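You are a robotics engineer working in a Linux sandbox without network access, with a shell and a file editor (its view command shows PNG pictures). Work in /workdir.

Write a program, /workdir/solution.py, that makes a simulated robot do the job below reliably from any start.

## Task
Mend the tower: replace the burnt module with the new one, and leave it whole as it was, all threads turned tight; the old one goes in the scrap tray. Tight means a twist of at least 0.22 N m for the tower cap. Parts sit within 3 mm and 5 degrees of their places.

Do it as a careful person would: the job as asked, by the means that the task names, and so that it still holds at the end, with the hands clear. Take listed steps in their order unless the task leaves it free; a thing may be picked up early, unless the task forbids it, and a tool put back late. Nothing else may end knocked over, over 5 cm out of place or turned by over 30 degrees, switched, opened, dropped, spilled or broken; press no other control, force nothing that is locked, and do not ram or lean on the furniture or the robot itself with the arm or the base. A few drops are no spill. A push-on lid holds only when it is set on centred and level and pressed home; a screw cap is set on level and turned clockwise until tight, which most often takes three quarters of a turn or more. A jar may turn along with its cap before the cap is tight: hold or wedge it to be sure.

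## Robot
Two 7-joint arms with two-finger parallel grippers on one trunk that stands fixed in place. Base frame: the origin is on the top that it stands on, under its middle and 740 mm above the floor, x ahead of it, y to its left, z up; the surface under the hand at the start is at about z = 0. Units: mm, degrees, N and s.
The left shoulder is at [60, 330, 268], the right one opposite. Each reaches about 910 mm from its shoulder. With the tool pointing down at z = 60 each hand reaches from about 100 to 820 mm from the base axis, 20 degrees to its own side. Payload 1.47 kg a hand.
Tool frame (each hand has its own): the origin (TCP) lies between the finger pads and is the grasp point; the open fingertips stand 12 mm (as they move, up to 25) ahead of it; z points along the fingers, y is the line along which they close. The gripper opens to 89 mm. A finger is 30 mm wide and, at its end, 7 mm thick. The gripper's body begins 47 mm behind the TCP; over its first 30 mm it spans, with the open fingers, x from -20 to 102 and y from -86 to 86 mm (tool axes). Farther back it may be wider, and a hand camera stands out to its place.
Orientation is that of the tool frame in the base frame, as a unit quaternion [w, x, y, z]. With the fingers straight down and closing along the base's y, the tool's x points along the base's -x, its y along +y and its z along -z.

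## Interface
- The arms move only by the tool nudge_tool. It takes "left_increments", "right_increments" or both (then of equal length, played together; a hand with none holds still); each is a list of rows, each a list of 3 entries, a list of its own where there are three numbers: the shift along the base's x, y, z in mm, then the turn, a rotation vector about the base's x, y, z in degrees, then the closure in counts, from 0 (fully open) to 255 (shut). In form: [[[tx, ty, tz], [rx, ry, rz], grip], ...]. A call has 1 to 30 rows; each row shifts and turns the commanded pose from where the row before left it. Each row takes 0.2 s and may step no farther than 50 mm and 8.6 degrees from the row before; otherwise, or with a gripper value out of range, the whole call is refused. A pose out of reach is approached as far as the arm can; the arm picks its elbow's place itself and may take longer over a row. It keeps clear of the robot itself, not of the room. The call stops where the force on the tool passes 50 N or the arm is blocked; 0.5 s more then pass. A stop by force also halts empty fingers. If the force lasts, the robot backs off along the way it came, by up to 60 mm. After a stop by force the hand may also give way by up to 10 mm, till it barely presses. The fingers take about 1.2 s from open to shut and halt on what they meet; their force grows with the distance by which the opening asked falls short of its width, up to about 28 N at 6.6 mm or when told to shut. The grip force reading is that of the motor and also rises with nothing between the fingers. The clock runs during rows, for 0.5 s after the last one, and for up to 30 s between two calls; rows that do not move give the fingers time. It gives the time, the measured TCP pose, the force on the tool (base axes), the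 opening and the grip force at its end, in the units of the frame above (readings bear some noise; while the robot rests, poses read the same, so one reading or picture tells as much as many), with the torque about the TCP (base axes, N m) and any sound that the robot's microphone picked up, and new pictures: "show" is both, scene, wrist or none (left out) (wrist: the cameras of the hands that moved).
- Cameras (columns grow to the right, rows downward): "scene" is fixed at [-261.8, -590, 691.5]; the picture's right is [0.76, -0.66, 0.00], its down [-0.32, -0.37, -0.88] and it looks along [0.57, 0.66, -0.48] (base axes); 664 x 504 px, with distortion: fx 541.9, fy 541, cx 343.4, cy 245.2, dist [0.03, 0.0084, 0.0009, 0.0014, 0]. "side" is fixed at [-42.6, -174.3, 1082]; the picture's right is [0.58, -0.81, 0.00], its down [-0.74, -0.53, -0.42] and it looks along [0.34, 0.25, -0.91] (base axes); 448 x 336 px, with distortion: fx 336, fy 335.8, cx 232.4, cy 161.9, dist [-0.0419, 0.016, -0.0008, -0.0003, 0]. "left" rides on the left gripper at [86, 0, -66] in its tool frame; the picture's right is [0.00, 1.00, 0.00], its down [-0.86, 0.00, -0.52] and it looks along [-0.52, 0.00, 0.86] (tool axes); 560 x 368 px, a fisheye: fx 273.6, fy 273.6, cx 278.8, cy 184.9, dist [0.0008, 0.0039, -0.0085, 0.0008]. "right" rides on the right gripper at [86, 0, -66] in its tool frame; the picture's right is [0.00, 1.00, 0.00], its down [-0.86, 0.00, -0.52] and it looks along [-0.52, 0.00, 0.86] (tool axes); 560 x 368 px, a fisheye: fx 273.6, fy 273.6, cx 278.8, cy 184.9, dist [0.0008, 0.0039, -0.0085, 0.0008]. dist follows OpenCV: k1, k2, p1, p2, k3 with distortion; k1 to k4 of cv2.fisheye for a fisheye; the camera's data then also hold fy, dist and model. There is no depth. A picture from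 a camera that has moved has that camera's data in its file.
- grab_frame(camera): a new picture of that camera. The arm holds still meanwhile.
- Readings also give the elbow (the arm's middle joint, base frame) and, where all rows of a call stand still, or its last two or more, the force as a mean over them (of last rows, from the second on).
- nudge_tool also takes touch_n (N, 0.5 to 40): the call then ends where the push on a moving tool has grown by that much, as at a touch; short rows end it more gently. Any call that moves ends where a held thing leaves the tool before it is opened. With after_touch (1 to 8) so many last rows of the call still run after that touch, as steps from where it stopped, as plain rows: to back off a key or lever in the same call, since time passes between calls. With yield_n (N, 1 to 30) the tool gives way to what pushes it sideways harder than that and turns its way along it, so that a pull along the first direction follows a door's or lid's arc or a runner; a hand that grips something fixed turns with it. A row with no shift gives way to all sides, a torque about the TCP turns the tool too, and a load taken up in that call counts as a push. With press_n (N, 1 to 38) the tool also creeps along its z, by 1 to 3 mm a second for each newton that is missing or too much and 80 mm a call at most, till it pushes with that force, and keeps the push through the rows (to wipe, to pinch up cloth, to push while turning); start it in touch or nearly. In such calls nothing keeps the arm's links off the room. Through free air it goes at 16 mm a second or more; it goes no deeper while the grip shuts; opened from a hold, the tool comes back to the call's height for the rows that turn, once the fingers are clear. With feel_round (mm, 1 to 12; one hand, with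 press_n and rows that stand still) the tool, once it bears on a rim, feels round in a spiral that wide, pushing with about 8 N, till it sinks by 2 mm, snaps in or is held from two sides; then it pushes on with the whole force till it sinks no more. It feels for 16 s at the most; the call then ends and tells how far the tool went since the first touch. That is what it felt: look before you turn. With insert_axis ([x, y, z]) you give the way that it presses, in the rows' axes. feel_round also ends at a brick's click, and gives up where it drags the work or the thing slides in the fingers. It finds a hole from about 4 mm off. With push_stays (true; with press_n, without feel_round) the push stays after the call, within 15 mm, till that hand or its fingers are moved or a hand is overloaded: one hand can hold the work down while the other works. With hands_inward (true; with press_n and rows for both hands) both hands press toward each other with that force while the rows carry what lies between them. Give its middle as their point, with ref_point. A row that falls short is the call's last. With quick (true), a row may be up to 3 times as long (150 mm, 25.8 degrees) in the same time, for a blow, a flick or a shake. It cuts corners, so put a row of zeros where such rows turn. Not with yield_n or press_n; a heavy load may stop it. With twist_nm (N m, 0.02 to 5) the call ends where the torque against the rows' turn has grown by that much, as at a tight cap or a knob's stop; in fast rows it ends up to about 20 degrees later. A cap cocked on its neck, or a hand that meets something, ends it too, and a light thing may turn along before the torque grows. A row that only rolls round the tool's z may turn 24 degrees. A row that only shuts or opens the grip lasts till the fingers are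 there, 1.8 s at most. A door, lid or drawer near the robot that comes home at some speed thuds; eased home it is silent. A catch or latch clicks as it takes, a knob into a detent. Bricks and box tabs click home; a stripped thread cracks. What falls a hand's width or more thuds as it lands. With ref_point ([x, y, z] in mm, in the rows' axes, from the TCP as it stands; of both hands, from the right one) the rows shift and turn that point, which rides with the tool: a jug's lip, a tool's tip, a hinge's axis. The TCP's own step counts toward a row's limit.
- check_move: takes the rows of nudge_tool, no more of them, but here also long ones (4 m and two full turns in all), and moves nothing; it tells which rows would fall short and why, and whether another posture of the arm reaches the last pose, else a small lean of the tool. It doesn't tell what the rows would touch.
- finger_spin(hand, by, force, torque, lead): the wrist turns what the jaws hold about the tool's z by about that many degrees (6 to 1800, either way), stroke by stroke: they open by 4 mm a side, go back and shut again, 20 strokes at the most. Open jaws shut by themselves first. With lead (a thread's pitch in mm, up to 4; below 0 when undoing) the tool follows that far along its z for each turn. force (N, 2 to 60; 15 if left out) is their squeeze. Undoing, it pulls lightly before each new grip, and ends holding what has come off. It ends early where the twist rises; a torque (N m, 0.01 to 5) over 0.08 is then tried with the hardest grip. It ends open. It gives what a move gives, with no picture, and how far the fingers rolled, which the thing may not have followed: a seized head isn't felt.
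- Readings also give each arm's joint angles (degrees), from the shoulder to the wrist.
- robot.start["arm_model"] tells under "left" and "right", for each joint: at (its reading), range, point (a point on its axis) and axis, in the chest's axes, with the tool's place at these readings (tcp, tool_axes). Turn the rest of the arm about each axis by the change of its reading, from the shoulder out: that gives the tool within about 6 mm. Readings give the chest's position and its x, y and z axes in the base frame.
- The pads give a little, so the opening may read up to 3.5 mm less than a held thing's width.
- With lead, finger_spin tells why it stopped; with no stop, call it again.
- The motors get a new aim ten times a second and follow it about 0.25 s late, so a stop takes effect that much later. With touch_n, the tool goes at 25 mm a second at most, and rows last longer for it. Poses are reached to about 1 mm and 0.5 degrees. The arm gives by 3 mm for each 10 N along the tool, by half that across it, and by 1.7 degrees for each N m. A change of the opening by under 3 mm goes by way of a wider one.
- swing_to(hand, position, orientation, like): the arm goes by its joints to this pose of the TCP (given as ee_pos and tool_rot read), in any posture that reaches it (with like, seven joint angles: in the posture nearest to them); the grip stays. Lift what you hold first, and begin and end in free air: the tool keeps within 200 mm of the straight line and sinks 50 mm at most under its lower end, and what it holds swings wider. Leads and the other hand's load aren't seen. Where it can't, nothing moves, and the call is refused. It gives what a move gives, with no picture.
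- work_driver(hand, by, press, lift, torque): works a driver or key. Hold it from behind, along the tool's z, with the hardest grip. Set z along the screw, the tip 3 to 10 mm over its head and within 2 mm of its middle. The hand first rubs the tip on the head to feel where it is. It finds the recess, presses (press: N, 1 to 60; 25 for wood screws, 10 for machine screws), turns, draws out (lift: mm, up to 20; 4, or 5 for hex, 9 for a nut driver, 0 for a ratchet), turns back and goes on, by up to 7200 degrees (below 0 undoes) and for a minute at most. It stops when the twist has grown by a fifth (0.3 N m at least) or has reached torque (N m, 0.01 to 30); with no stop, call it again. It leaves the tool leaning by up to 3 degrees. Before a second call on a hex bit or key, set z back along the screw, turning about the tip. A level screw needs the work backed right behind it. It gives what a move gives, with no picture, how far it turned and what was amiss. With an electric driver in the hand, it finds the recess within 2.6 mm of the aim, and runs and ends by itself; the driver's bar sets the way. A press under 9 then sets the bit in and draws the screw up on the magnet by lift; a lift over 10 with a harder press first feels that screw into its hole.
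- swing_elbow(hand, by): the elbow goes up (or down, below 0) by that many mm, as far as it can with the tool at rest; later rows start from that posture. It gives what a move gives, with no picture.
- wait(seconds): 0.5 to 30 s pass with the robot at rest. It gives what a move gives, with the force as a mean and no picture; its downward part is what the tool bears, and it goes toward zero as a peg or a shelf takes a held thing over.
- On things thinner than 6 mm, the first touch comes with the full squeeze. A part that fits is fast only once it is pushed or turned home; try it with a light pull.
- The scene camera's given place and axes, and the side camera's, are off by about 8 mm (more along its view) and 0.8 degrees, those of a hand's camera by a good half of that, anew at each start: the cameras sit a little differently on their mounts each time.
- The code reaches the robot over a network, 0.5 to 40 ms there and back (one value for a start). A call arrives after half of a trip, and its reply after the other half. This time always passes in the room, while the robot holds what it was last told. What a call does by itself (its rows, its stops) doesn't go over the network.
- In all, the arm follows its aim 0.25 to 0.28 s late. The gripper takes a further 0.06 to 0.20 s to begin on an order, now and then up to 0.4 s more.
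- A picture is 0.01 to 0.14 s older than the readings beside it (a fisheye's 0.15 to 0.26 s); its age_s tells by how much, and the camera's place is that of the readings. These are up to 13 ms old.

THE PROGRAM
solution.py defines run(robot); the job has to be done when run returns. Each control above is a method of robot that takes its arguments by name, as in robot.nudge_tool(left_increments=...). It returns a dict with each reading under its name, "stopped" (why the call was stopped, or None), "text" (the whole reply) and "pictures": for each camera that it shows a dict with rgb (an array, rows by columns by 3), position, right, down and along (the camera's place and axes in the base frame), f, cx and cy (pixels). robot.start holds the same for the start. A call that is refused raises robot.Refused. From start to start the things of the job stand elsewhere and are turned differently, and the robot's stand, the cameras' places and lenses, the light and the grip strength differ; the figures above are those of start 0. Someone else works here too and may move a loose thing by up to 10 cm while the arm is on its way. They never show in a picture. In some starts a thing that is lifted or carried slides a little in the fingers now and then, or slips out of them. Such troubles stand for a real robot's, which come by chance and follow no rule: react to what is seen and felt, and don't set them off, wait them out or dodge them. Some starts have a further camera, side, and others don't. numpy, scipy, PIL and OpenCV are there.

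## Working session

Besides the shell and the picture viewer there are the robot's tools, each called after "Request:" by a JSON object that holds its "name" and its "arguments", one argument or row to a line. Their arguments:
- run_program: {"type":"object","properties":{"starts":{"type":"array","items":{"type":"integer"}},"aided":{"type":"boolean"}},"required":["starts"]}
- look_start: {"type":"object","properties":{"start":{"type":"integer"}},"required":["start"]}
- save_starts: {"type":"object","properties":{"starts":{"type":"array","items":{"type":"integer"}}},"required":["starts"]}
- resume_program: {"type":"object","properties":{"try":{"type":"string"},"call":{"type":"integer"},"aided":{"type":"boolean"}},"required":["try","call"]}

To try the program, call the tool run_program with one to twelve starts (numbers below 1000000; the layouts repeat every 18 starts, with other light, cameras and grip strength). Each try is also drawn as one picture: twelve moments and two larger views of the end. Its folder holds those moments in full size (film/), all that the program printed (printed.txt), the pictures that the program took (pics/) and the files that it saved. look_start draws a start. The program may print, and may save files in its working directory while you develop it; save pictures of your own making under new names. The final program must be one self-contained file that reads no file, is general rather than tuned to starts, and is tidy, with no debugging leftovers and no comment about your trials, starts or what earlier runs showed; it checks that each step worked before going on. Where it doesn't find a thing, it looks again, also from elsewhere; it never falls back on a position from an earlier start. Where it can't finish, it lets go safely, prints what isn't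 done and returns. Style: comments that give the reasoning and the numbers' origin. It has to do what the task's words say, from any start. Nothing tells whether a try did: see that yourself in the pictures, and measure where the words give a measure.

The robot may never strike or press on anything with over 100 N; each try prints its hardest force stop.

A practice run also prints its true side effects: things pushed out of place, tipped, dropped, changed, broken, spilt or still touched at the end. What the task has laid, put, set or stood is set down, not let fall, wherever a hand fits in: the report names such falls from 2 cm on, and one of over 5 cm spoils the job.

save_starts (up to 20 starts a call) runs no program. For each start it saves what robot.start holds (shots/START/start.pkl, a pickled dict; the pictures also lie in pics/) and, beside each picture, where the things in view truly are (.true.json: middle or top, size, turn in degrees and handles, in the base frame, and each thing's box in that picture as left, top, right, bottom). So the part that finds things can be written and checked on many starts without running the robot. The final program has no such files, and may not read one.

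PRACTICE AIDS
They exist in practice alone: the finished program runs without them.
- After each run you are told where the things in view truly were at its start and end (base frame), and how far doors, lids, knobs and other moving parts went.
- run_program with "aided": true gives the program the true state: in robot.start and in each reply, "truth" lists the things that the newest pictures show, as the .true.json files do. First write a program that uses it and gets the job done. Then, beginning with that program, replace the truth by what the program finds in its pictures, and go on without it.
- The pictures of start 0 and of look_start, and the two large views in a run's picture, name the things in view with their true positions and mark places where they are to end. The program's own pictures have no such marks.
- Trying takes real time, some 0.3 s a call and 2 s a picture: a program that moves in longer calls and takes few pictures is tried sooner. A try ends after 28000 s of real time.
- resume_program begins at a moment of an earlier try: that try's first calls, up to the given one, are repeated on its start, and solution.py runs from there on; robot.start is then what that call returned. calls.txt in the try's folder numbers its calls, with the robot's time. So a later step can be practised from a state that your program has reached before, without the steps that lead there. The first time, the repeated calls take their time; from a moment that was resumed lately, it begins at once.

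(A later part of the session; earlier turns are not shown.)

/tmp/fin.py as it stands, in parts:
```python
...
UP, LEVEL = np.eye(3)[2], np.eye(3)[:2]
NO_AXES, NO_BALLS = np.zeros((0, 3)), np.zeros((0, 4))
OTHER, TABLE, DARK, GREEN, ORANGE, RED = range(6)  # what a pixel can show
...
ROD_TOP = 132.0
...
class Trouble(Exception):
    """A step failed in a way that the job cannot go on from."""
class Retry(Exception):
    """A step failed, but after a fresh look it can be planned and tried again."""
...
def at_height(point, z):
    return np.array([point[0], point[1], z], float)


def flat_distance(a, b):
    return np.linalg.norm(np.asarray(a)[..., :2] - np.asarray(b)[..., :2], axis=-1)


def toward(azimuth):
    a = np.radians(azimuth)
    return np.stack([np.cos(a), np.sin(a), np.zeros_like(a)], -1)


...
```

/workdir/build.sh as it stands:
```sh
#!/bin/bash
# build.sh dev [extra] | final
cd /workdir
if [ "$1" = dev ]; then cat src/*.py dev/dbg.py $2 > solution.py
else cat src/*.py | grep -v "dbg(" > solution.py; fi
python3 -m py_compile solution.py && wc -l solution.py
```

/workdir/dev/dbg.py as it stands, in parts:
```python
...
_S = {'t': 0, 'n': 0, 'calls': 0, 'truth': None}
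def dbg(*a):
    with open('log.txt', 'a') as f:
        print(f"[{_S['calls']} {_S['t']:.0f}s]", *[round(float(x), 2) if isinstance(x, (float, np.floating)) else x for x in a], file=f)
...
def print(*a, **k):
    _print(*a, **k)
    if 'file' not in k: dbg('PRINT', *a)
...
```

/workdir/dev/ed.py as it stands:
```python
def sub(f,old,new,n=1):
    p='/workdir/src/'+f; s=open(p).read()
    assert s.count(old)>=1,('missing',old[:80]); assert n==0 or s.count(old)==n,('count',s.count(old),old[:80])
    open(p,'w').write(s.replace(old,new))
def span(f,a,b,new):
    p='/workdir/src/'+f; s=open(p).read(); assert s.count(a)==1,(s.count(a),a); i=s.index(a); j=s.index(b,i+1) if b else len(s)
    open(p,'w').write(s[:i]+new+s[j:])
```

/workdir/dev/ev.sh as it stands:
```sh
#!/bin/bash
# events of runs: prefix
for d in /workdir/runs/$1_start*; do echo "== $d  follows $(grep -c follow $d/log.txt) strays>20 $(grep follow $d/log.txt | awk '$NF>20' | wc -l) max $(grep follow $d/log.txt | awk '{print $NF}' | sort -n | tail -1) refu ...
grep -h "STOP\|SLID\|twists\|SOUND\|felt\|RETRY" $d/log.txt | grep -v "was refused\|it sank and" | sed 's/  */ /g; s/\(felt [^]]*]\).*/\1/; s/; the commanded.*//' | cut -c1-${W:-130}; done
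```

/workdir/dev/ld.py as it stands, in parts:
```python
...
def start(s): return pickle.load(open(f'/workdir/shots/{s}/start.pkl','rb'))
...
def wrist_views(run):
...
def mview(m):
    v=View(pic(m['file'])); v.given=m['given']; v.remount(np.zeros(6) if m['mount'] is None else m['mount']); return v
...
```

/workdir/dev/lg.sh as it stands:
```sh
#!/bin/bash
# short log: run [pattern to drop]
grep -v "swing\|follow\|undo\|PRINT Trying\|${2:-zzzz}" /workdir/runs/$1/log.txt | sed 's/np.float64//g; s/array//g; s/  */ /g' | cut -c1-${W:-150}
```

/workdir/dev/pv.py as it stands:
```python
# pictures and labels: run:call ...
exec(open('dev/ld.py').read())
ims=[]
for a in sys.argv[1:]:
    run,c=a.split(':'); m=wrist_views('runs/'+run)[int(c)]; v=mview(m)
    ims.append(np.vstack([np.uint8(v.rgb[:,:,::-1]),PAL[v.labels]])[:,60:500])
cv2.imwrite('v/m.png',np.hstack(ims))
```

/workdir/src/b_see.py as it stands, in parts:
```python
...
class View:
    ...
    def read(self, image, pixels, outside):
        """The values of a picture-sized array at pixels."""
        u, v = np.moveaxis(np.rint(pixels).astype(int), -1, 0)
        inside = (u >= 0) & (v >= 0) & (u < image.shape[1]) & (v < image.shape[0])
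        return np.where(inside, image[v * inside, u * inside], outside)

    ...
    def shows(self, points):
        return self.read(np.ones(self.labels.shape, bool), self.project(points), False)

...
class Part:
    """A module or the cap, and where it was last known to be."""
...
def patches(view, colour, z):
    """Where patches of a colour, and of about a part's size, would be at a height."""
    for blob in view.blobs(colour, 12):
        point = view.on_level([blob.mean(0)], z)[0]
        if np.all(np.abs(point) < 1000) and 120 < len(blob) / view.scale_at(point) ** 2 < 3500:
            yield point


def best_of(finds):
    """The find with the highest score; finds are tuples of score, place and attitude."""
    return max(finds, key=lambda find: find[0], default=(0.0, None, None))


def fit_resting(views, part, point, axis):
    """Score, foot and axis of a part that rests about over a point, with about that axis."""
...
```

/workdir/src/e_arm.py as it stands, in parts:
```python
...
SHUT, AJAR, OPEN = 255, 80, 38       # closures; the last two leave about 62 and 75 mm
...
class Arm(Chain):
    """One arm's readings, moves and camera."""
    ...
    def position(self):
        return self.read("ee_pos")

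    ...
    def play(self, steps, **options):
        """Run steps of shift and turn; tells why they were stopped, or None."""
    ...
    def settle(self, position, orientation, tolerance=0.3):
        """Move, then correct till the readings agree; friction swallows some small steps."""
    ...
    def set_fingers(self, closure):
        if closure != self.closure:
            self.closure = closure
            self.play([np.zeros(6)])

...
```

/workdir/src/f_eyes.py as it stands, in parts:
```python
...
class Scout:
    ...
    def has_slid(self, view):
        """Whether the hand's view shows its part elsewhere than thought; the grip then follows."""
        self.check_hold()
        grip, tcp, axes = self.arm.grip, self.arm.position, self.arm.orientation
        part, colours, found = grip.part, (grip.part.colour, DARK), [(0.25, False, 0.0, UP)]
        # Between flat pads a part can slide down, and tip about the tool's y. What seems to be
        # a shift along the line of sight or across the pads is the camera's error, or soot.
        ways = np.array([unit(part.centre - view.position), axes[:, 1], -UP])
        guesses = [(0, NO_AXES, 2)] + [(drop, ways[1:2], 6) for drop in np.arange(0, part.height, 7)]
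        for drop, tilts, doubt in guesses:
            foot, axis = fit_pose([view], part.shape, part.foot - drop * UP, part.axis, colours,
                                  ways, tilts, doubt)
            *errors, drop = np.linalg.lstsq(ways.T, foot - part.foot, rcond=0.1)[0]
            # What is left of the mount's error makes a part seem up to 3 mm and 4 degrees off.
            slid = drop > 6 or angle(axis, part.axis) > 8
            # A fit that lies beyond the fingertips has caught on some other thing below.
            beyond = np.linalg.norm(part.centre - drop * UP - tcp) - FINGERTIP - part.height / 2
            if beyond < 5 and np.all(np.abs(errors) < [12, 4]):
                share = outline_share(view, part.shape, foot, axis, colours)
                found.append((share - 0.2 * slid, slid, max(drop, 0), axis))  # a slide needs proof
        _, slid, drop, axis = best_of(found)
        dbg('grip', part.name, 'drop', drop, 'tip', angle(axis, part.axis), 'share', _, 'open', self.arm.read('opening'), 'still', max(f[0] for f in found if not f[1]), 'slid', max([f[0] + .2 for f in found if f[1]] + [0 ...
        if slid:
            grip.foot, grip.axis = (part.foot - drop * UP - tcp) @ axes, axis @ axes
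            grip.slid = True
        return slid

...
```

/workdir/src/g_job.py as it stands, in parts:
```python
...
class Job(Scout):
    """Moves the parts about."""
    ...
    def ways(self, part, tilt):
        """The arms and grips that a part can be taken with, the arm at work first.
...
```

```bash
cd /workdir && python3 - <<'EOF'
exec(open('/workdir/dev/ed.py').read())
sub('f_eyes.py','''        guesses = [(0, NO_AXES, 2)] + [(drop, ways[1:2], 6) for drop in np.arange(0, part.height, 7)]
        for drop, tilts, doubt in guesses:
''','''        guesses = [(drop, ways[1:2], 6) for drop in np.arange(0, part.height, 7)]
        for drop, tilts, doubt in [(0, NO_AXES, 2)] + guesses:
''')
EOF
grep -n '.\{101,\}' src/*.py | grep -v "dbg("; cat > dev/x_giveup.py <<'EOF'

RESUME='/workdir/runs/020_start200/state_7_193.pkl'
def _fr(j, orientation, depth):
    arm = j.arm
    arm.settle(at_height(j.room.tower, ROD_TOP + 3) - orientation @ arm.grip.foot, orientation)
    raise Trouble('forced')
Job.find_rod = _fr
EOF
./build.sh dev dev/x_giveup.py
```

```text
1953 solution.py
```

Request:
{"name": "resume_program", "arguments": {
  "try": "020_start200",
  "call": 193
}}

```text
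start 200: the program ran to its end; ended at 382 s after 46 calls; force stops 0; side effects: none; picture: runs/025_start200/film.png
truly, at the start (base frame, mm): new module middle [293.0, -9.0, 19.0], turned 12.0 degrees; orange module middle [400.0, 40.0, 72.0], turned 180.0 degrees; red module middle [400.0, 40.0, 104.0], turned -180.0 degrees; tower cap middle [400.0, 40.0, 128.0], turned -180.0 degrees; burnt module middle [400.0, 40.0, 41.0], turned 180.0 degrees; scrap top [690.0, 50.0, 4.0], turned 180.0 degrees; tower leaflet middle [478.0, -272.0, 133.0], turned -161.0 degrees
truly, at the end (base frame, mm): new module middle [400.0, 40.0, 41.0], turned 12.0 degrees; orange module middle [399.0, 200.0, 19.0], turned -60.0 degrees; red module middle [150.0, -100.0, 19.0], turned 130.0 degrees; tower cap middle [500.0, 150.0, 11.0], turned 75.0 degrees; burnt module middle [685.0, 51.0, 23.0], turned -104.0 degrees; scrap top [690.0, 50.0, 4.0], turned -180.0 degrees; scrap tray middle [690.0, 50.0, 15.0], turned -180.0 degrees; tower leaflet middle [478.0, -272.0, 133.0], turned -161.0 degrees
Stopped: forced. Not done: put the orange module back; put the red module back; screw the cap on tight; look the finished work over.
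sim 382 s, 239 calls, real 46 s, cpu 4 s
```

```bash
cd /workdir && cat > dev/x_drop.py <<'EOF'

_follow = Arm.follow
def _f(self, postures):
    rng = _S.setdefault('rng', np.random.default_rng(int(abs(self.rig.robot.start['pictures']['scene']['f']) * 1000)))
    if self.grip and _S.setdefault('drops', 0) < 4 and rng.random() < 0.4:
        _S['drops'] += 1; k = int(rng.integers(1, len(postures) + 1))
        _follow(self, postures[:k]); dbg('FORCED DROP', self.grip.part.name, self.position)
        self.closure = 95
        self.play([np.r_[8 * toward(rng.uniform(0, 360)), 0, 0, 0]] * 3)
        self.set_fingers(SHUT)
        raise Retry("the arm was stopped on its way")
    _follow(self, postures)
Arm.follow = _f
EOF
./build.sh dev dev/x_drop.py; sed -i 's/STOP\\|SLID/FORCED\\|found again\\|STOP\\|SLID/' dev/ev.sh
```

```text
1959 solution.py
```

Request:
{"name": "run_program", "arguments": {
  "starts": [0,2,7,8,10,11,12,17],
  "aided": true
}}

```text
start 0: the program ran to its end; ended at 527 s after 311 calls; force stops 0; side effects: none; picture: runs/026_start0/film.png
truly, at the start (base frame, mm): new module middle [221.0, -93.0, 19.0], turned 39.0 degrees; orange module middle [210.0, 100.0, 72.0], turned -90.0 degrees; red module middle [210.0, 100.0, 104.0], turned -90.0 degrees; tower cap middle [210.0, 100.0, 128.0], turned -90.0 degrees; burnt module middle [210.0, 100.0, 41.0], turned -90.0 degrees; scrap top [200.0, 390.0, 4.0], turned -90.0 degrees; hard hat middle [430.0, 620.0, 70.0], turned -70.0 degrees; notebook middle [370.0, -450.0, 7.0], turned -96.0 degrees; tower leaflet middle [525.0, 201.0, 133.0], turned -87.0 degrees; scrap tray middle [200.0, 390.0, 15.0], turned -90.0 degrees
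truly, at the end (base frame, mm): new module middle [210.0, 99.0, 41.0], turned -41.0 degrees; orange module middle [170.0, 289.0, 24.0], turned 66.0 degrees; red module middle [343.0, 239.0, 19.0], turned -153.0 degrees; tower cap middle [350.0, 1.0, 11.0], turned -179.0 degrees; burnt module middle [206.0, 384.0, 23.0], turned 74.0 degrees; scrap top [200.0, 391.0, 4.0], turned -90.0 degrees; scrap tray middle [200.0, 391.0, 15.0], turned -90.0 degrees; tower leaflet middle [526.0, 201.0, 133.0], turned -87.0 degrees
Trying again: the arm was stopped on its way.
Trying again: the arm was stopped on its way.
Trying again: no hand can get at the orange module.
Trying again: no hand can get at the orange module.
Trying again: no hand can get at the orange module.
Trying again: no hand can get at the orange module.
Trying again: no hand can get at the orange module.
Trying again: no hand can get at the orange module.
Trying again: no hand can get at the orange module.
Trying again: no hand can get at the orange module.
Trying again: no hand can get at the orange module.
Trying again: no hand can get at the orange module.
Trying again: no hand can get at the orange module.
Trying again: no hand can get at the orange module.
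Trying again: no hand can get at the orange module.
Trying again: no hand can get at the orange module.
Trying again: no hand can get at the orange module.
Stopped: fifteen attempts at one step failed. Not done: put the orange module back; put the red module back; screw the cap on tight; look the finished work over.
sim 527 s, 307 calls, real 428 s, cpu 68 s

start 2: the program ran to its end; ended at 727 s after 464 calls; force stops 0; side effects: none; picture: runs/026_start2/film.png
truly, at the start (base frame, mm): new module middle [293.0, -9.0, 19.0], turned 12.0 degrees; orange module middle [400.0, 40.0, 72.0], turned 180.0 degrees; red module middle [400.0, 40.0, 104.0], turned -180.0 degrees; tower cap middle [400.0, 40.0, 128.0], turned -180.0 degrees; burnt module middle [400.0, 40.0, 41.0], turned 180.0 degrees; scrap top [690.0, 50.0, 4.0], turned 180.0 degrees; tower leaflet middle [478.0, -272.0, 133.0], turned -161.0 degrees
truly, at the end (base frame, mm): new module middle [401.0, 40.0, 41.0], turned -96.0 degrees; orange module middle [401.0, 40.0, 73.0], turned -126.0 degrees; red module middle [398.0, 115.0, 25.0], turned -101.0 degrees; tower cap middle [522.0, 148.0, 11.0], turned 79.0 degrees; burnt module middle [691.0, 54.0, 23.0], turned -100.0 degrees; scrap top [690.0, 50.0, 4.0], turned 180.0 degrees; tower leaflet middle [478.0, -272.0, 133.0], turned -161.0 degrees; scrap tray middle [690.0, 50.0, 15.0], turned 180.0 degrees
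Trying again: the arm was stopped on its way.
Trying again: the orange module has moved.
Trying again: the arm was stopped on its way.
Trying again: the arm was stopped on its way.
Trying again: the arm was stopped on its way.
Trying again: no hand can get at the red module.
Trying again: no hand can get at the red module.
Trying again: no hand can get at the red module.
Trying again: no hand can get at the red module.
Trying again: no hand can get at the red module.
Trying again: no hand can get at the red module.
Trying again: no hand can get at the red module.
Trying again: no hand can get at the red module.
Trying again: no hand can get at the red module.
Trying again: no hand can get at the red module.
Trying again: no hand can get at the red module.
Trying again: no hand can get at the red module.
Trying again: no hand can get at the red module.
Stopped: fifteen attempts at one step failed. Not done: put the red module back; screw the cap on tight; look the finished work over.
sim 727 s, 459 calls, real 588 s, cpu 73 s

start 7: the program ran to its end; ended at 626 s after 387 calls; force stops 0; side effects: st orange on the floor; picture: runs/026_start7/film.png
truly, at the start (base frame, mm): new module middle [270.0, 212.0, 19.0], turned 62.0 degrees; orange module middle [260.0, 300.0, 72.0], turned -90.0 degrees; red module middle [260.0, 300.0, 104.0], turned -90.0 degrees; tower cap middle [260.0, 300.0, 128.0], turned -90.0 degrees; burnt module middle [260.0, 300.0, 41.0], turned -90.0 degrees; scrap top [250.0, 590.0, 4.0], turned -90.0 degrees; tower leaflet middle [452.0, 365.0, 133.0], turned -87.0 degrees; scrap tray middle [250.0, 590.0, 15.0], turned -90.0 degrees
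truly, at the end (base frame, mm): new module middle [261.0, 300.0, 41.0], turned -2.0 degrees; red module middle [367.0, 97.0, 19.0], turned -95.0 degrees; tower cap middle [151.0, 101.0, 11.0], turned 150.0 degrees; burnt module middle [250.0, 596.0, 23.0], turned 140.0 degrees; scrap top [250.0, 590.0, 4.0], turned -90.0 degrees
Trying again: the arm was stopped on its way.
Trying again: there is no level way to that place.
Trying again: there is no level way to that place.
Trying again: the arm was stopped on its way.
Trying again: what seemed to be the new module is something else.
Trying again: the arm was stopped on its way.
Stopped: the orange module cannot be found. Not done: put the orange module back; put the red module back; screw the cap on tight; look the finished work over.
sim 626 s, 387 calls, real 518 s, cpu 67 s

start 8: the program ran to its end; ended at 1453 s after 990 calls; force stops 0; side effects: none; picture: runs/026_start8/film.png
truly, at the start (base frame, mm): new module middle [199.0, -339.0, 19.0], turned -172.0 degrees; orange module middle [160.0, -200.0, 72.0], turned -90.0 degrees; red module middle [160.0, -200.0, 104.0], turned -90.0 degrees; tower cap middle [160.0, -200.0, 128.0], turned -90.0 degrees; burnt module middle [160.0, -200.0, 41.0], turned -90.0 degrees; scrap top [150.0, 90.0, 4.0], turned -90.0 degrees; tower leaflet middle [455.0, -297.0, 133.0], turned -107.0 degrees; scrap tray middle [150.0, 90.0, 15.0], turned -90.0 degrees
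truly, at the end (base frame, mm): new module middle [159.0, -200.0, 41.0], turned -142.0 degrees; orange module middle [159.0, -200.0, 72.0], turned -100.0 degrees; red module middle [160.0, -200.0, 104.0], turned -140.0 degrees; tower cap middle [160.0, -200.0, 128.0], turned -137.0 degrees; burnt module middle [146.0, 97.0, 23.0], turned 138.0 degrees; scrap top [150.0, 90.0, 4.0], turned -90.0 degrees; tower leaflet middle [455.0, -297.0, 133.0], turned -107.0 degrees; scrap tray middle [150.0, 90.0, 15.0], turned -90.0 degrees
Trying again: the arm was stopped on its way.
Trying again: the arm was stopped on its way.
Trying again: the arm was stopped on its way.
Trying again: the arm was stopped on its way.
Trying again: the cap has been moved about without getting there.
Trying again: the cap has been moved about without getting there.
The tower is mended.
sim 1453 s, 990 calls, real 1119 s, cpu 104 s

start 10: the program ran to its end; ended at 626 s after 390 calls; force stops 0; side effects: none; picture: runs/026_start10/film.png
truly, at the start (base frame, mm): new module middle [316.0, 192.0, 19.0], turned 140.0 degrees; orange module middle [210.0, 250.0, 72.0], turned -90.0 degrees; red module middle [210.0, 250.0, 104.0], turned -90.0 degrees; tower cap middle [210.0, 250.0, 128.0], turned -90.0 degrees; burnt module middle [210.0, 250.0, 41.0], turned -90.0 degrees; scrap top [200.0, 540.0, 4.0], turned -90.0 degrees; tower leaflet middle [493.0, 382.0, 133.0], turned -84.0 degrees; scrap tray middle [200.0, 540.0, 15.0], turned -90.0 degrees
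truly, at the end (base frame, mm): new module middle [209.0, 250.0, 41.0], turned 139.0 degrees; orange module middle [209.0, 251.0, 73.0], turned -92.0 degrees; red module middle [192.0, 180.0, 25.0], turned -33.0 degrees; tower cap middle [401.0, 51.0, 11.0], turned 76.0 degrees; burnt module middle [201.0, 540.0, 23.0], turned -130.0 degrees; scrap top [200.0, 540.0, 4.0], turned -90.0 degrees
Trying again: the arm was stopped on its way.
Trying again: the arm was stopped on its way.
Trying again: no hand can get at the red module.
Trying again: no hand can get at the red module.
Trying again: no hand can get at the red module.
Trying again: no hand can get at the red module.
Trying again: no hand can get at the red module.
Trying again: no hand can get at the red module.
Trying again: no hand can get at the red module.
Trying again: no hand can get at the red module.
Trying again: no hand can get at the red module.
Trying again: no hand can get at the red module.
Trying again: no hand can get at the red module.
Trying again: no hand can get at the red module.
Trying again: no hand can get at the red module.
Stopped: fifteen attempts at one step failed. Not done: put the red module back; screw the cap on tight; look the finished work over.
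sim 626 s, 390 calls, real 529 s, cpu 63 s

start 11: the program ran to its end; ended at 740 s after 442 calls; force stops 0; side effects: none; picture: runs/026_start11/film.png
truly, at the start (base frame, mm): new module middle [215.0, 120.0, 19.0], turned 175.0 degrees; orange module middle [260.0, 300.0, 72.0], turned -90.0 degrees; red module middle [260.0, 300.0, 104.0], turned -90.0 degrees; tower cap middle [260.0, 300.0, 128.0], turned -90.0 degrees; burnt module middle [260.0, 300.0, 41.0], turned -90.0 degrees; scrap top [250.0, 590.0, 4.0], turned -90.0 degrees; tower leaflet middle [513.0, 343.0, 133.0], turned -100.0 degrees; notebook middle [420.0, -250.0, 7.0], turned -96.0 degrees
truly, at the end (base frame, mm): new module middle [260.0, 299.0, 41.0], turned 105.0 degrees; orange module middle [260.0, 300.0, 72.0], turned -109.0 degrees; red module middle [260.0, 301.0, 104.0], turned 4.0 degrees; tower cap middle [260.0, 300.0, 128.0], turned 129.0 degrees; burnt module middle [250.0, 585.0, 23.0], turned -10.0 degrees; scrap top [250.0, 590.0, 4.0], turned -90.0 degrees; tower leaflet middle [513.0, 343.0, 133.0], turned -100.0 degrees; scrap tray middle [250.0, 590.0, 15.0], turned -90.0 degrees
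Trying again: there is no level way to that place.
Trying again: there is no level way to that place.
Trying again: the arm was stopped on its way.
Trying again: the arm was stopped on its way.
Trying again: the arm was stopped on its way.
The tower is mended.
sim 740 s, 442 calls, real 596 s, cpu 59 s

start 12: the program ran to its end; ended at 750 s after 491 calls; force stops 0; side effects: none; picture: runs/026_start12/film.png
truly, at the start (base frame, mm): new module middle [227.0, 180.0, 19.0], turned 147.0 degrees; orange module middle [400.0, 40.0, 72.0], turned 180.0 degrees; red module middle [400.0, 40.0, 104.0], turned -180.0 degrees; tower cap middle [400.0, 40.0, 128.0], turned -180.0 degrees; burnt module middle [400.0, 40.0, 41.0], turned 180.0 degrees; scrap top [690.0, 50.0, 4.0], turned 180.0 degrees; tower leaflet middle [438.0, -135.0, 133.0], turned -176.0 degrees
truly, at the end (base frame, mm): new module middle [400.0, 40.0, 41.0], turned -165.0 degrees; orange module middle [400.0, 40.0, 73.0], turned 179.0 degrees; red module middle [595.0, 83.0, 24.0], turned -158.0 degrees; tower cap middle [505.0, 160.0, 11.0], turned -99.0 degrees; burnt module middle [694.0, 52.0, 23.0], turned -170.0 degrees; scrap top [692.0, 50.0, 4.0], turned 179.0 degrees; notebook middle [-150.0, -120.0, 7.0], turned 174.0 degrees
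Trying again: the arm was stopped on its way.
Trying again: the arm was stopped on its way.
Trying again: the arm was stopped on its way.
Stopped: the red module cannot be found. Not done: put the red module back; screw the cap on tight; look the finished work over.
sim 750 s, 491 calls, real 614 s, cpu 61 s

start 17: the program ran to its end; ended at 766 s after 494 calls; force stops 0; side effects: none; picture: runs/026_start17/film.png
truly, at the start (base frame, mm): new module middle [134.0, -91.0, 19.0], turned 84.0 degrees; orange module middle [260.0, 200.0, 72.0], turned -90.0 degrees; red module middle [260.0, 200.0, 104.0], turned -90.0 degrees; tower cap middle [260.0, 200.0, 128.0], turned -90.0 degrees; burnt module middle [260.0, 200.0, 41.0], turned -90.0 degrees; scrap top [250.0, 490.0, 4.0], turned -90.0 degrees; tower leaflet middle [537.0, 71.0, 133.0], turned -108.0 degrees; scrap tray middle [250.0, 490.0, 15.0], turned -90.0 degrees; hard hat middle [480.0, 720.0, 70.0], turned -70.0 degrees
truly, at the end (base frame, mm): new module middle [260.0, 201.0, 41.0], turned 34.0 degrees; orange module middle [260.0, 200.0, 72.0], turned 180.0 degrees; red module middle [260.0, 199.0, 104.0], turned -117.0 degrees; tower cap middle [260.0, 200.0, 128.0], turned 132.0 degrees; burnt module middle [244.0, 485.0, 23.0], turned -41.0 degrees; scrap top [250.0, 490.0, 4.0], turned -90.0 degrees
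Trying again: the arm was stopped on its way.
Trying again: the arm was stopped on its way.
Trying again: what seemed to be the cap is something else.
Trying again: the arm was stopped on its way.
Trying again: there is no level way to that place.
Trying again: there is no level way to that place.
The tower is mended.
sim 766 s, 494 calls, real 653 s, cpu 61 s
```

```bash
cd /workdir && for d in runs/026_*; do echo $d; grep -h "FORCED\|found again" -A1 $d/log.txt | grep "FORCED\|TRUTH-seen" | sed 's/  */ /g; s/ module//' | cut -c1-100; done; dev/lg.sh 026_start8 "level route\|do up\|way cap\|grip cap\|TRUTH-model\|refresh" | sed -n '/screw the cap on/,$p' | cut -c1-120 | head -30
```

```text
runs/026_start0
[121 214s] FORCED DROP red [218.4 103.2 194.3]
[148 250s] TRUTH-seen red [-0.13 0.36 0.5 ] tilt 180 180
[159 271s] FORCED DROP orange [202.3 100.4 200.1]
[182 304s] TRUTH-seen orange [-1.02 0.11 -1. ] tilt 90 90
runs/026_start10
[301 496s] FORCED DROP red [200.4 119.9 88.6]
[314 512s] TRUTH-seen red [0.22 0.02 0.5 ] tilt 0 0
[333 539s] FORCED DROP red [211.2 237.8 194.7]
[350 562s] TRUTH-seen red [ 0.25 -0.46 0. ] tilt 90 90
runs/026_start11
[129 232s] FORCED DROP red [429.8 19. 98.2]
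[148 259s] TRUTH-seen red [0.09 0.26 0.5 ] tilt 0 0
[165 295s] FORCED DROP orange [155.9 141.2 86.3]
[182 320s] TRUTH-seen orange [ 0.16 -0.61 0.5 ] tilt 0 0
[278 480s] FORCED DROP orange [172.3 149.9 88.9]
[291 499s] TRUTH-seen orange [0.11 0.76 0.5 ] tilt 0 0
runs/026_start12
[283 433s] FORCED DROP new [294. 232.7 100.1]
[296 452s] TRUTH-seen new [-0.27 -0.18 0.5 ] tilt 0 0
[344 528s] FORCED DROP orange [589.7 191. 101.2]
[358 550s] TRUTH-seen orange [0.01 0.53 0.5 ] tilt 0 0
[412 632s] FORCED DROP red [467.3 88.5 131.5]
runs/026_start17
[140 216s] FORCED DROP red [268.2 151.5 178.9]
[160 242s] TRUTH-seen red [-0.15 -0.26 0.5 ] tilt 0 0
[337 509s] FORCED DROP cap [368.4 309.2 133.3]
[365 552s] TRUTH-seen cap [0.27 0.49 0.5 ] tilt 0 0
[379 570s] FORCED DROP cap [383.6 218.6 108.5]
[402 610s] TRUTH-seen cap [-0.34 -0.44 0.5 ] tilt 0 0
runs/026_start2
[187 299s] FORCED DROP new [338.7 -30. 141.9]
[202 320s] TRUTH-seen new [ 0.35 -0.3 0.5 ] tilt 0 0
[257 402s] FORCED DROP orange [160.3 -21.8 83.9]
[271 418s] TRUTH-seen orange [0.01 0.18 0. ] tilt 90 90
[346 535s] FORCED DROP red [460.4 158.7 144.1]
[364 563s] TRUTH-seen red [-0.41 0.65 0.5 ] tilt 0 0
[383 589s] FORCED DROP red [396.8 111.5 159.8]
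[405 624s] TRUTH-seen red [0.32 0.04 0. ] tilt 90 90
runs/026_start7
[128 225s] FORCED DROP red [363.9 91.9 113. ]
[143 247s] TRUTH-seen red [0.24 0.14 0.5 ] tilt 0 0
[240 418s] FORCED DROP new [285.2 205.3 87.8]
[263 449s] TRUTH-seen new [ 0.26 -0.13 0.5 ] tilt 0 0
[314 526s] FORCED DROP orange [366.8 152.4 149.2]
runs/026_start8
[100 192s] FORCED DROP cap [ 300.1 -102.3 89.5]
[117 217s] TRUTH-seen cap [-0.98 0.15 0.5 ] tilt 180 180
[190 346s] FORCED DROP burnt [154. 11.3 148.1]
[217 380s] TRUTH-seen burnt [-0.77 -0.25 0. ] tilt 90 90
[286 478s] FORCED DROP burnt [461.9 50.6 90.7]
[301 506s] TRUTH-seen burnt [ 0.49 -0.01 0.5 ] tilt 0 0
[317 528s] FORCED DROP burnt [420.1 0.4 81.2]
[330 547s] TRUTH-seen burnt [-0.44 0.23 0.5 ] tilt 0 0
[452 729s] == screw the cap on tight
[457 735s] TRUTH-seen cap [ 0.4 -0.08 0.5 ] tilt 180 180
[461 741s] TRUTH-seen cap [0.61 0.49 0.5 ] tilt 180 180
[477 768s] set down cap 0.26 [0. 0. 0.5]
[477 768s] TRUTH-seen cap [ 0.34 -0.01 0. ] tilt 90 90
[482 773s] TRUTH-seen cap [-0.49 -0.43 0. ] tilt 90 90
[487 778s] TRUTH-seen cap [-1.66 -0.54 0. ] tilt 90 90
[491 784s] TRUTH-seen cap [-0.48 0.21 0. ] tilt 90 90
[505 805s] set down cap -0.31 [ 0. -0.4 -0.5]
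[505 805s] TRUTH-seen cap [-0.75 -0.64 0. ] tilt 90 90
[510 810s] TRUTH-seen cap [-1.06 -0.21 0. ] tilt 90 90
[514 813s] TRUTH-seen cap [-0.81 0.17 0. ] tilt 90 90
[518 818s] TRUTH-seen cap [0.13 0.81 0. ] tilt 90 90
[531 838s] set down cap -0.5 [ 0.5 -0.1 -0.1]
[531 838s] TRUTH-seen cap [-0.58 -0.86 0. ] tilt 90 90
[536 844s] TRUTH-seen cap [-1.49 -0.85 0. ] tilt 90 90
[540 847s] TRUTH-seen cap [-1.45 -0.83 0. ] tilt 90 90
[544 852s] TRUTH-seen cap [-0.69 0.1 0. ] tilt 90 90
[558 874s] set down cap 0.11 [-0.4 -0.4 -0.5]
[558 874s] TRUTH-seen cap [-0.45 -0.74 -0. ] tilt 90 90
[563 879s] TRUTH-seen cap [-2.24 -0.43 -1. ] tilt 90 90
[567 882s] TRUTH-seen cap [-1.94 -0.32 -1. ] tilt 90 90
[571 887s] TRUTH-seen cap [-1.17 0.73 -1. ] tilt 90 90
[585 909s] set down cap -0.01 [ 0.2 -0.4 -0.1]
[585 909s] TRUTH-seen cap [-1.36 -0.6 -1. ] tilt 90 90
[590 914s] TRUTH-seen cap [-1.45 -0.57 -1. ] tilt 90 90
[594 917s] TRUTH-seen cap [-1.76 -0.59 -1. ] tilt 90 90
[598 922s] TRUTH-seen cap [-0.57 0.22 -1. ] tilt 90 90
[617 949s] set down cap -0.1 [-0.6 0.1 1.2]
[617 949s] TRUTH-seen cap [-2.63 -0.46 -1. ] tilt 90 90
```

```bash
cd /workdir && grep "way cap\|grip cap\|refresh cap" runs/026_start8/log.txt | awk -F'[[ ]' '$2>=482 && $2<=530' | sed 's/  */ /g' | cut -c1-130; dev/lg.sh 026_start12 "level route" | sed -n '/FORCED DROP red/,$p' | head -8 | cut -c1-130; dev/lg.sh 026_start17 "level route" | sed -n '/FORCED DROP cap/,$p' | head -8 | cut -c1-130; dev/lg.sh 026_start7 "level route" | sed -n '/FORCED DROP new/,$p' | head -8 | cut -c1-130
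```

```text
[482 773s] refresh cap 0.92 [299.84 -50.77 25. ] [-0.99 -0.17 -0. ] [299. -50.17 25. ]
[482 773s] way cap right 32.0 4.42 None
[482 773s] way cap right 90.0 2.39 None
[482 773s] way cap left 32.0 3.31 None
[482 773s] way cap left 90.0 2.04 None
[487 778s] refresh cap 0.94 [301.1 -51.38 25. ] [-0.99 -0.1 -0. ] [299.84 -50.77 25. ]
[491 784s] refresh cap 0.91 [299.87 -51.69 25. ] [-0.99 -0.15 -0. ] [301.1 -51.38 25. ]
[496 790s] grip cap drop 0 tip 0.89 share 0.52 open 48.8 still 0.52 slid 0 
[503 799s] grip cap drop 0 tip 1.01 share 0.52 open 48.8 still 0.52 slid 0 
[510 810s] refresh cap 0.94 [300.49 -49.56 25. ] [-0.99 -0.12 -0. ] [301.09 -49.54 25. ]
[510 810s] way cap right 32.0 4.45 None
[510 810s] way cap right 90.0 1.55 None
[510 810s] way cap left 32.0 4.98 None
[510 810s] way cap left 90.0 2.04 None
[514 813s] refresh cap 0.93 [300.23 -49.87 25. ] [-0.99 -0.12 -0. ] [300.49 -49.56 25. ]
[518 818s] refresh cap 0.9 [299.23 -50.09 25. ] [-0.99 -0.16 -0. ] [300.23 -49.87 25. ]
[522 824s] grip cap drop 0 tip 0.0 share 0.43 open 49.7 still 0.43 slid 0 
[529 833s] grip cap drop 0 tip 0.0 share 0.44 open 49.7 still 0.44 slid 0.3 
[412 632s] FORCED DROP red module [467.3 88.5 131.5]
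[414 634s] RETRY the arm was stopped on its way
[414 634s] RETRY the red module is not in the fingers
[419 640s] search red module [446.8 100.97 20. ] 0.63 [([587.01, 100.86, 25. ]), ([ 0.37, -0.93, 0. ])]
[424 643s] search red module [587.01 100.86 20. ] 0.63 [([587.75, 100.38, 25. ]), ([ 0.36, -0.93, 0. ])]
[427 648s] search red module [587.75 100.38 20. ] 0.0 [None, None]
[430 651s] search red module [446.8 100.97 20. ] 0.0 [None, None]
[437 659s] search red module [ 0. 0. 20.] 0.0 [None, None]
[337 509s] FORCED DROP cap [368.4 309.2 133.3]
[339 511s] RETRY the arm was stopped on its way
[339 511s] RETRY the cap is not in the fingers
[344 517s] search cap [376.11 332.84 20. ] 0.9 [([425.56, 303.9 , 0. ]), ([0., 0., 1.])]
[344 517s] TRUTH-seen cap [0.44 1.1 0.5 ] tilt 0 0
[353 532s] found again cap 0.01 [([448.47, 311.29, 25. ]), ([-0.31, -0.95, 0. ])]
[353 532s] RETRY what seemed to be the cap is something else
[356 536s] search cap [425.56 303.9 20. ] 0.92 [([389.65, 218.01, 0. ]), ([0., 0., 1.])]
[240 418s] FORCED DROP new module [285.2 205.3 87.8]
[242 420s] RETRY the arm was stopped on its way
[242 420s] RETRY the new module is not in the fingers
[248 428s] search new module [303.08 223.21 20. ] 0.79 [([260. , 203.77, 0. ]), ([0., 0., 1.])]
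[248 428s] TRUTH-seen new module [1. 0.23 0.5 ] tilt 0 0
[254 437s] found again new module 0.0 [([260. , 203.77, 0. ]), ([0., 0., 1.])]
[254 437s] RETRY what seemed to be the new module is something else
[257 440s] search new module [260. 203.77 20. ] 0.78 [([192.25, 190.84, 0. ]), ([0., 0., 1.])]
```

```bash
cd /workdir && cat > /tmp/t.py <<'EOF'
exec(open('dev/ld.py').read())
W=wrist_views('runs/026_start12'); p=Part('red',RED,0); axes=[UP, -UP, *toward(np.arange(0, 360, 45.0))]
for c,m in W.items():
    if c<415: continue
    v=mview(m); P=np.array([595.,83,0])
    if not v.shows(P): continue
    s,f,a=best_of([fit_resting([v],p,P+[-6,0,0],ax) for ax in axes]); print(c,round(s,2),f+a*18.5,a,v.position.round(), [q.round() for q in patches(v,RED,21) if flat_distance(q,P)<100])
EOF
python3 /tmp/t.py; python3 dev/pv.py 026_start12:419 026_start12:424 026_start12:427 026_start12:430; ls runs/026_start{0,2,10}/retry*
```

```text
419 0.63 [593.84  83.66  25.  ] [ 0.37 -0.93  0.  ] [393. 285. 359.] [array([591.,  96.,  21.])]
424 0.63 [594.39  83.11  25.  ] [ 0.36 -0.93  0.  ] [390. 291. 299.] [array([591.,  94.,  21.])]
427 0.71 [595.47  82.92  25.  ] [ 0.38 -0.92  0.  ] [670. 153. 397.] []
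430 0.77 [595.51  83.25  25.  ] [ 0.36 -0.93  0.  ] [615.   9. 359.] []
454 0.66 [596.21  81.07  25.  ] [ 0.36 -0.93  0.  ] [ 239. -130.  536.] []
459 0.65 [591.92  91.67  25.  ] [ 0.36 -0.93  0.  ] [157. 183. 304.] []
465 0.57 [598.85  86.06  25.  ] [ 0.43 -0.91  0.  ] [ 35. 243. 366.] []
runs/026_start0/retry_123.pkl
runs/026_start0/retry_161.pkl
runs/026_start0/retry_250.pkl
runs/026_start0/retry_253.pkl
runs/026_start0/retry_256.pkl
runs/026_start0/retry_259.pkl
runs/026_start0/retry_263.pkl
runs/026_start0/retry_269.pkl
runs/026_start0/retry_273.pkl
runs/026_start0/retry_276.pkl
runs/026_start10/retry_303.pkl
runs/026_start10/retry_335.pkl
runs/026_start10/retry_353.pkl
runs/026_start10/retry_356.pkl
runs/026_start10/retry_359.pkl
runs/026_start10/retry_362.pkl
runs/026_start10/retry_366.pkl
runs/026_start10/retry_369.pkl
runs/026_start10/retry_372.pkl
runs/026_start10/retry_375.pkl
runs/026_start2/retry_189.pkl
runs/026_start2/retry_243.pkl
runs/026_start2/retry_259.pkl
runs/026_start2/retry_348.pkl
runs/026_start2/retry_385.pkl
runs/026_start2/retry_394.pkl
runs/026_start2/retry_410.pkl
runs/026_start2/retry_413.pkl
```

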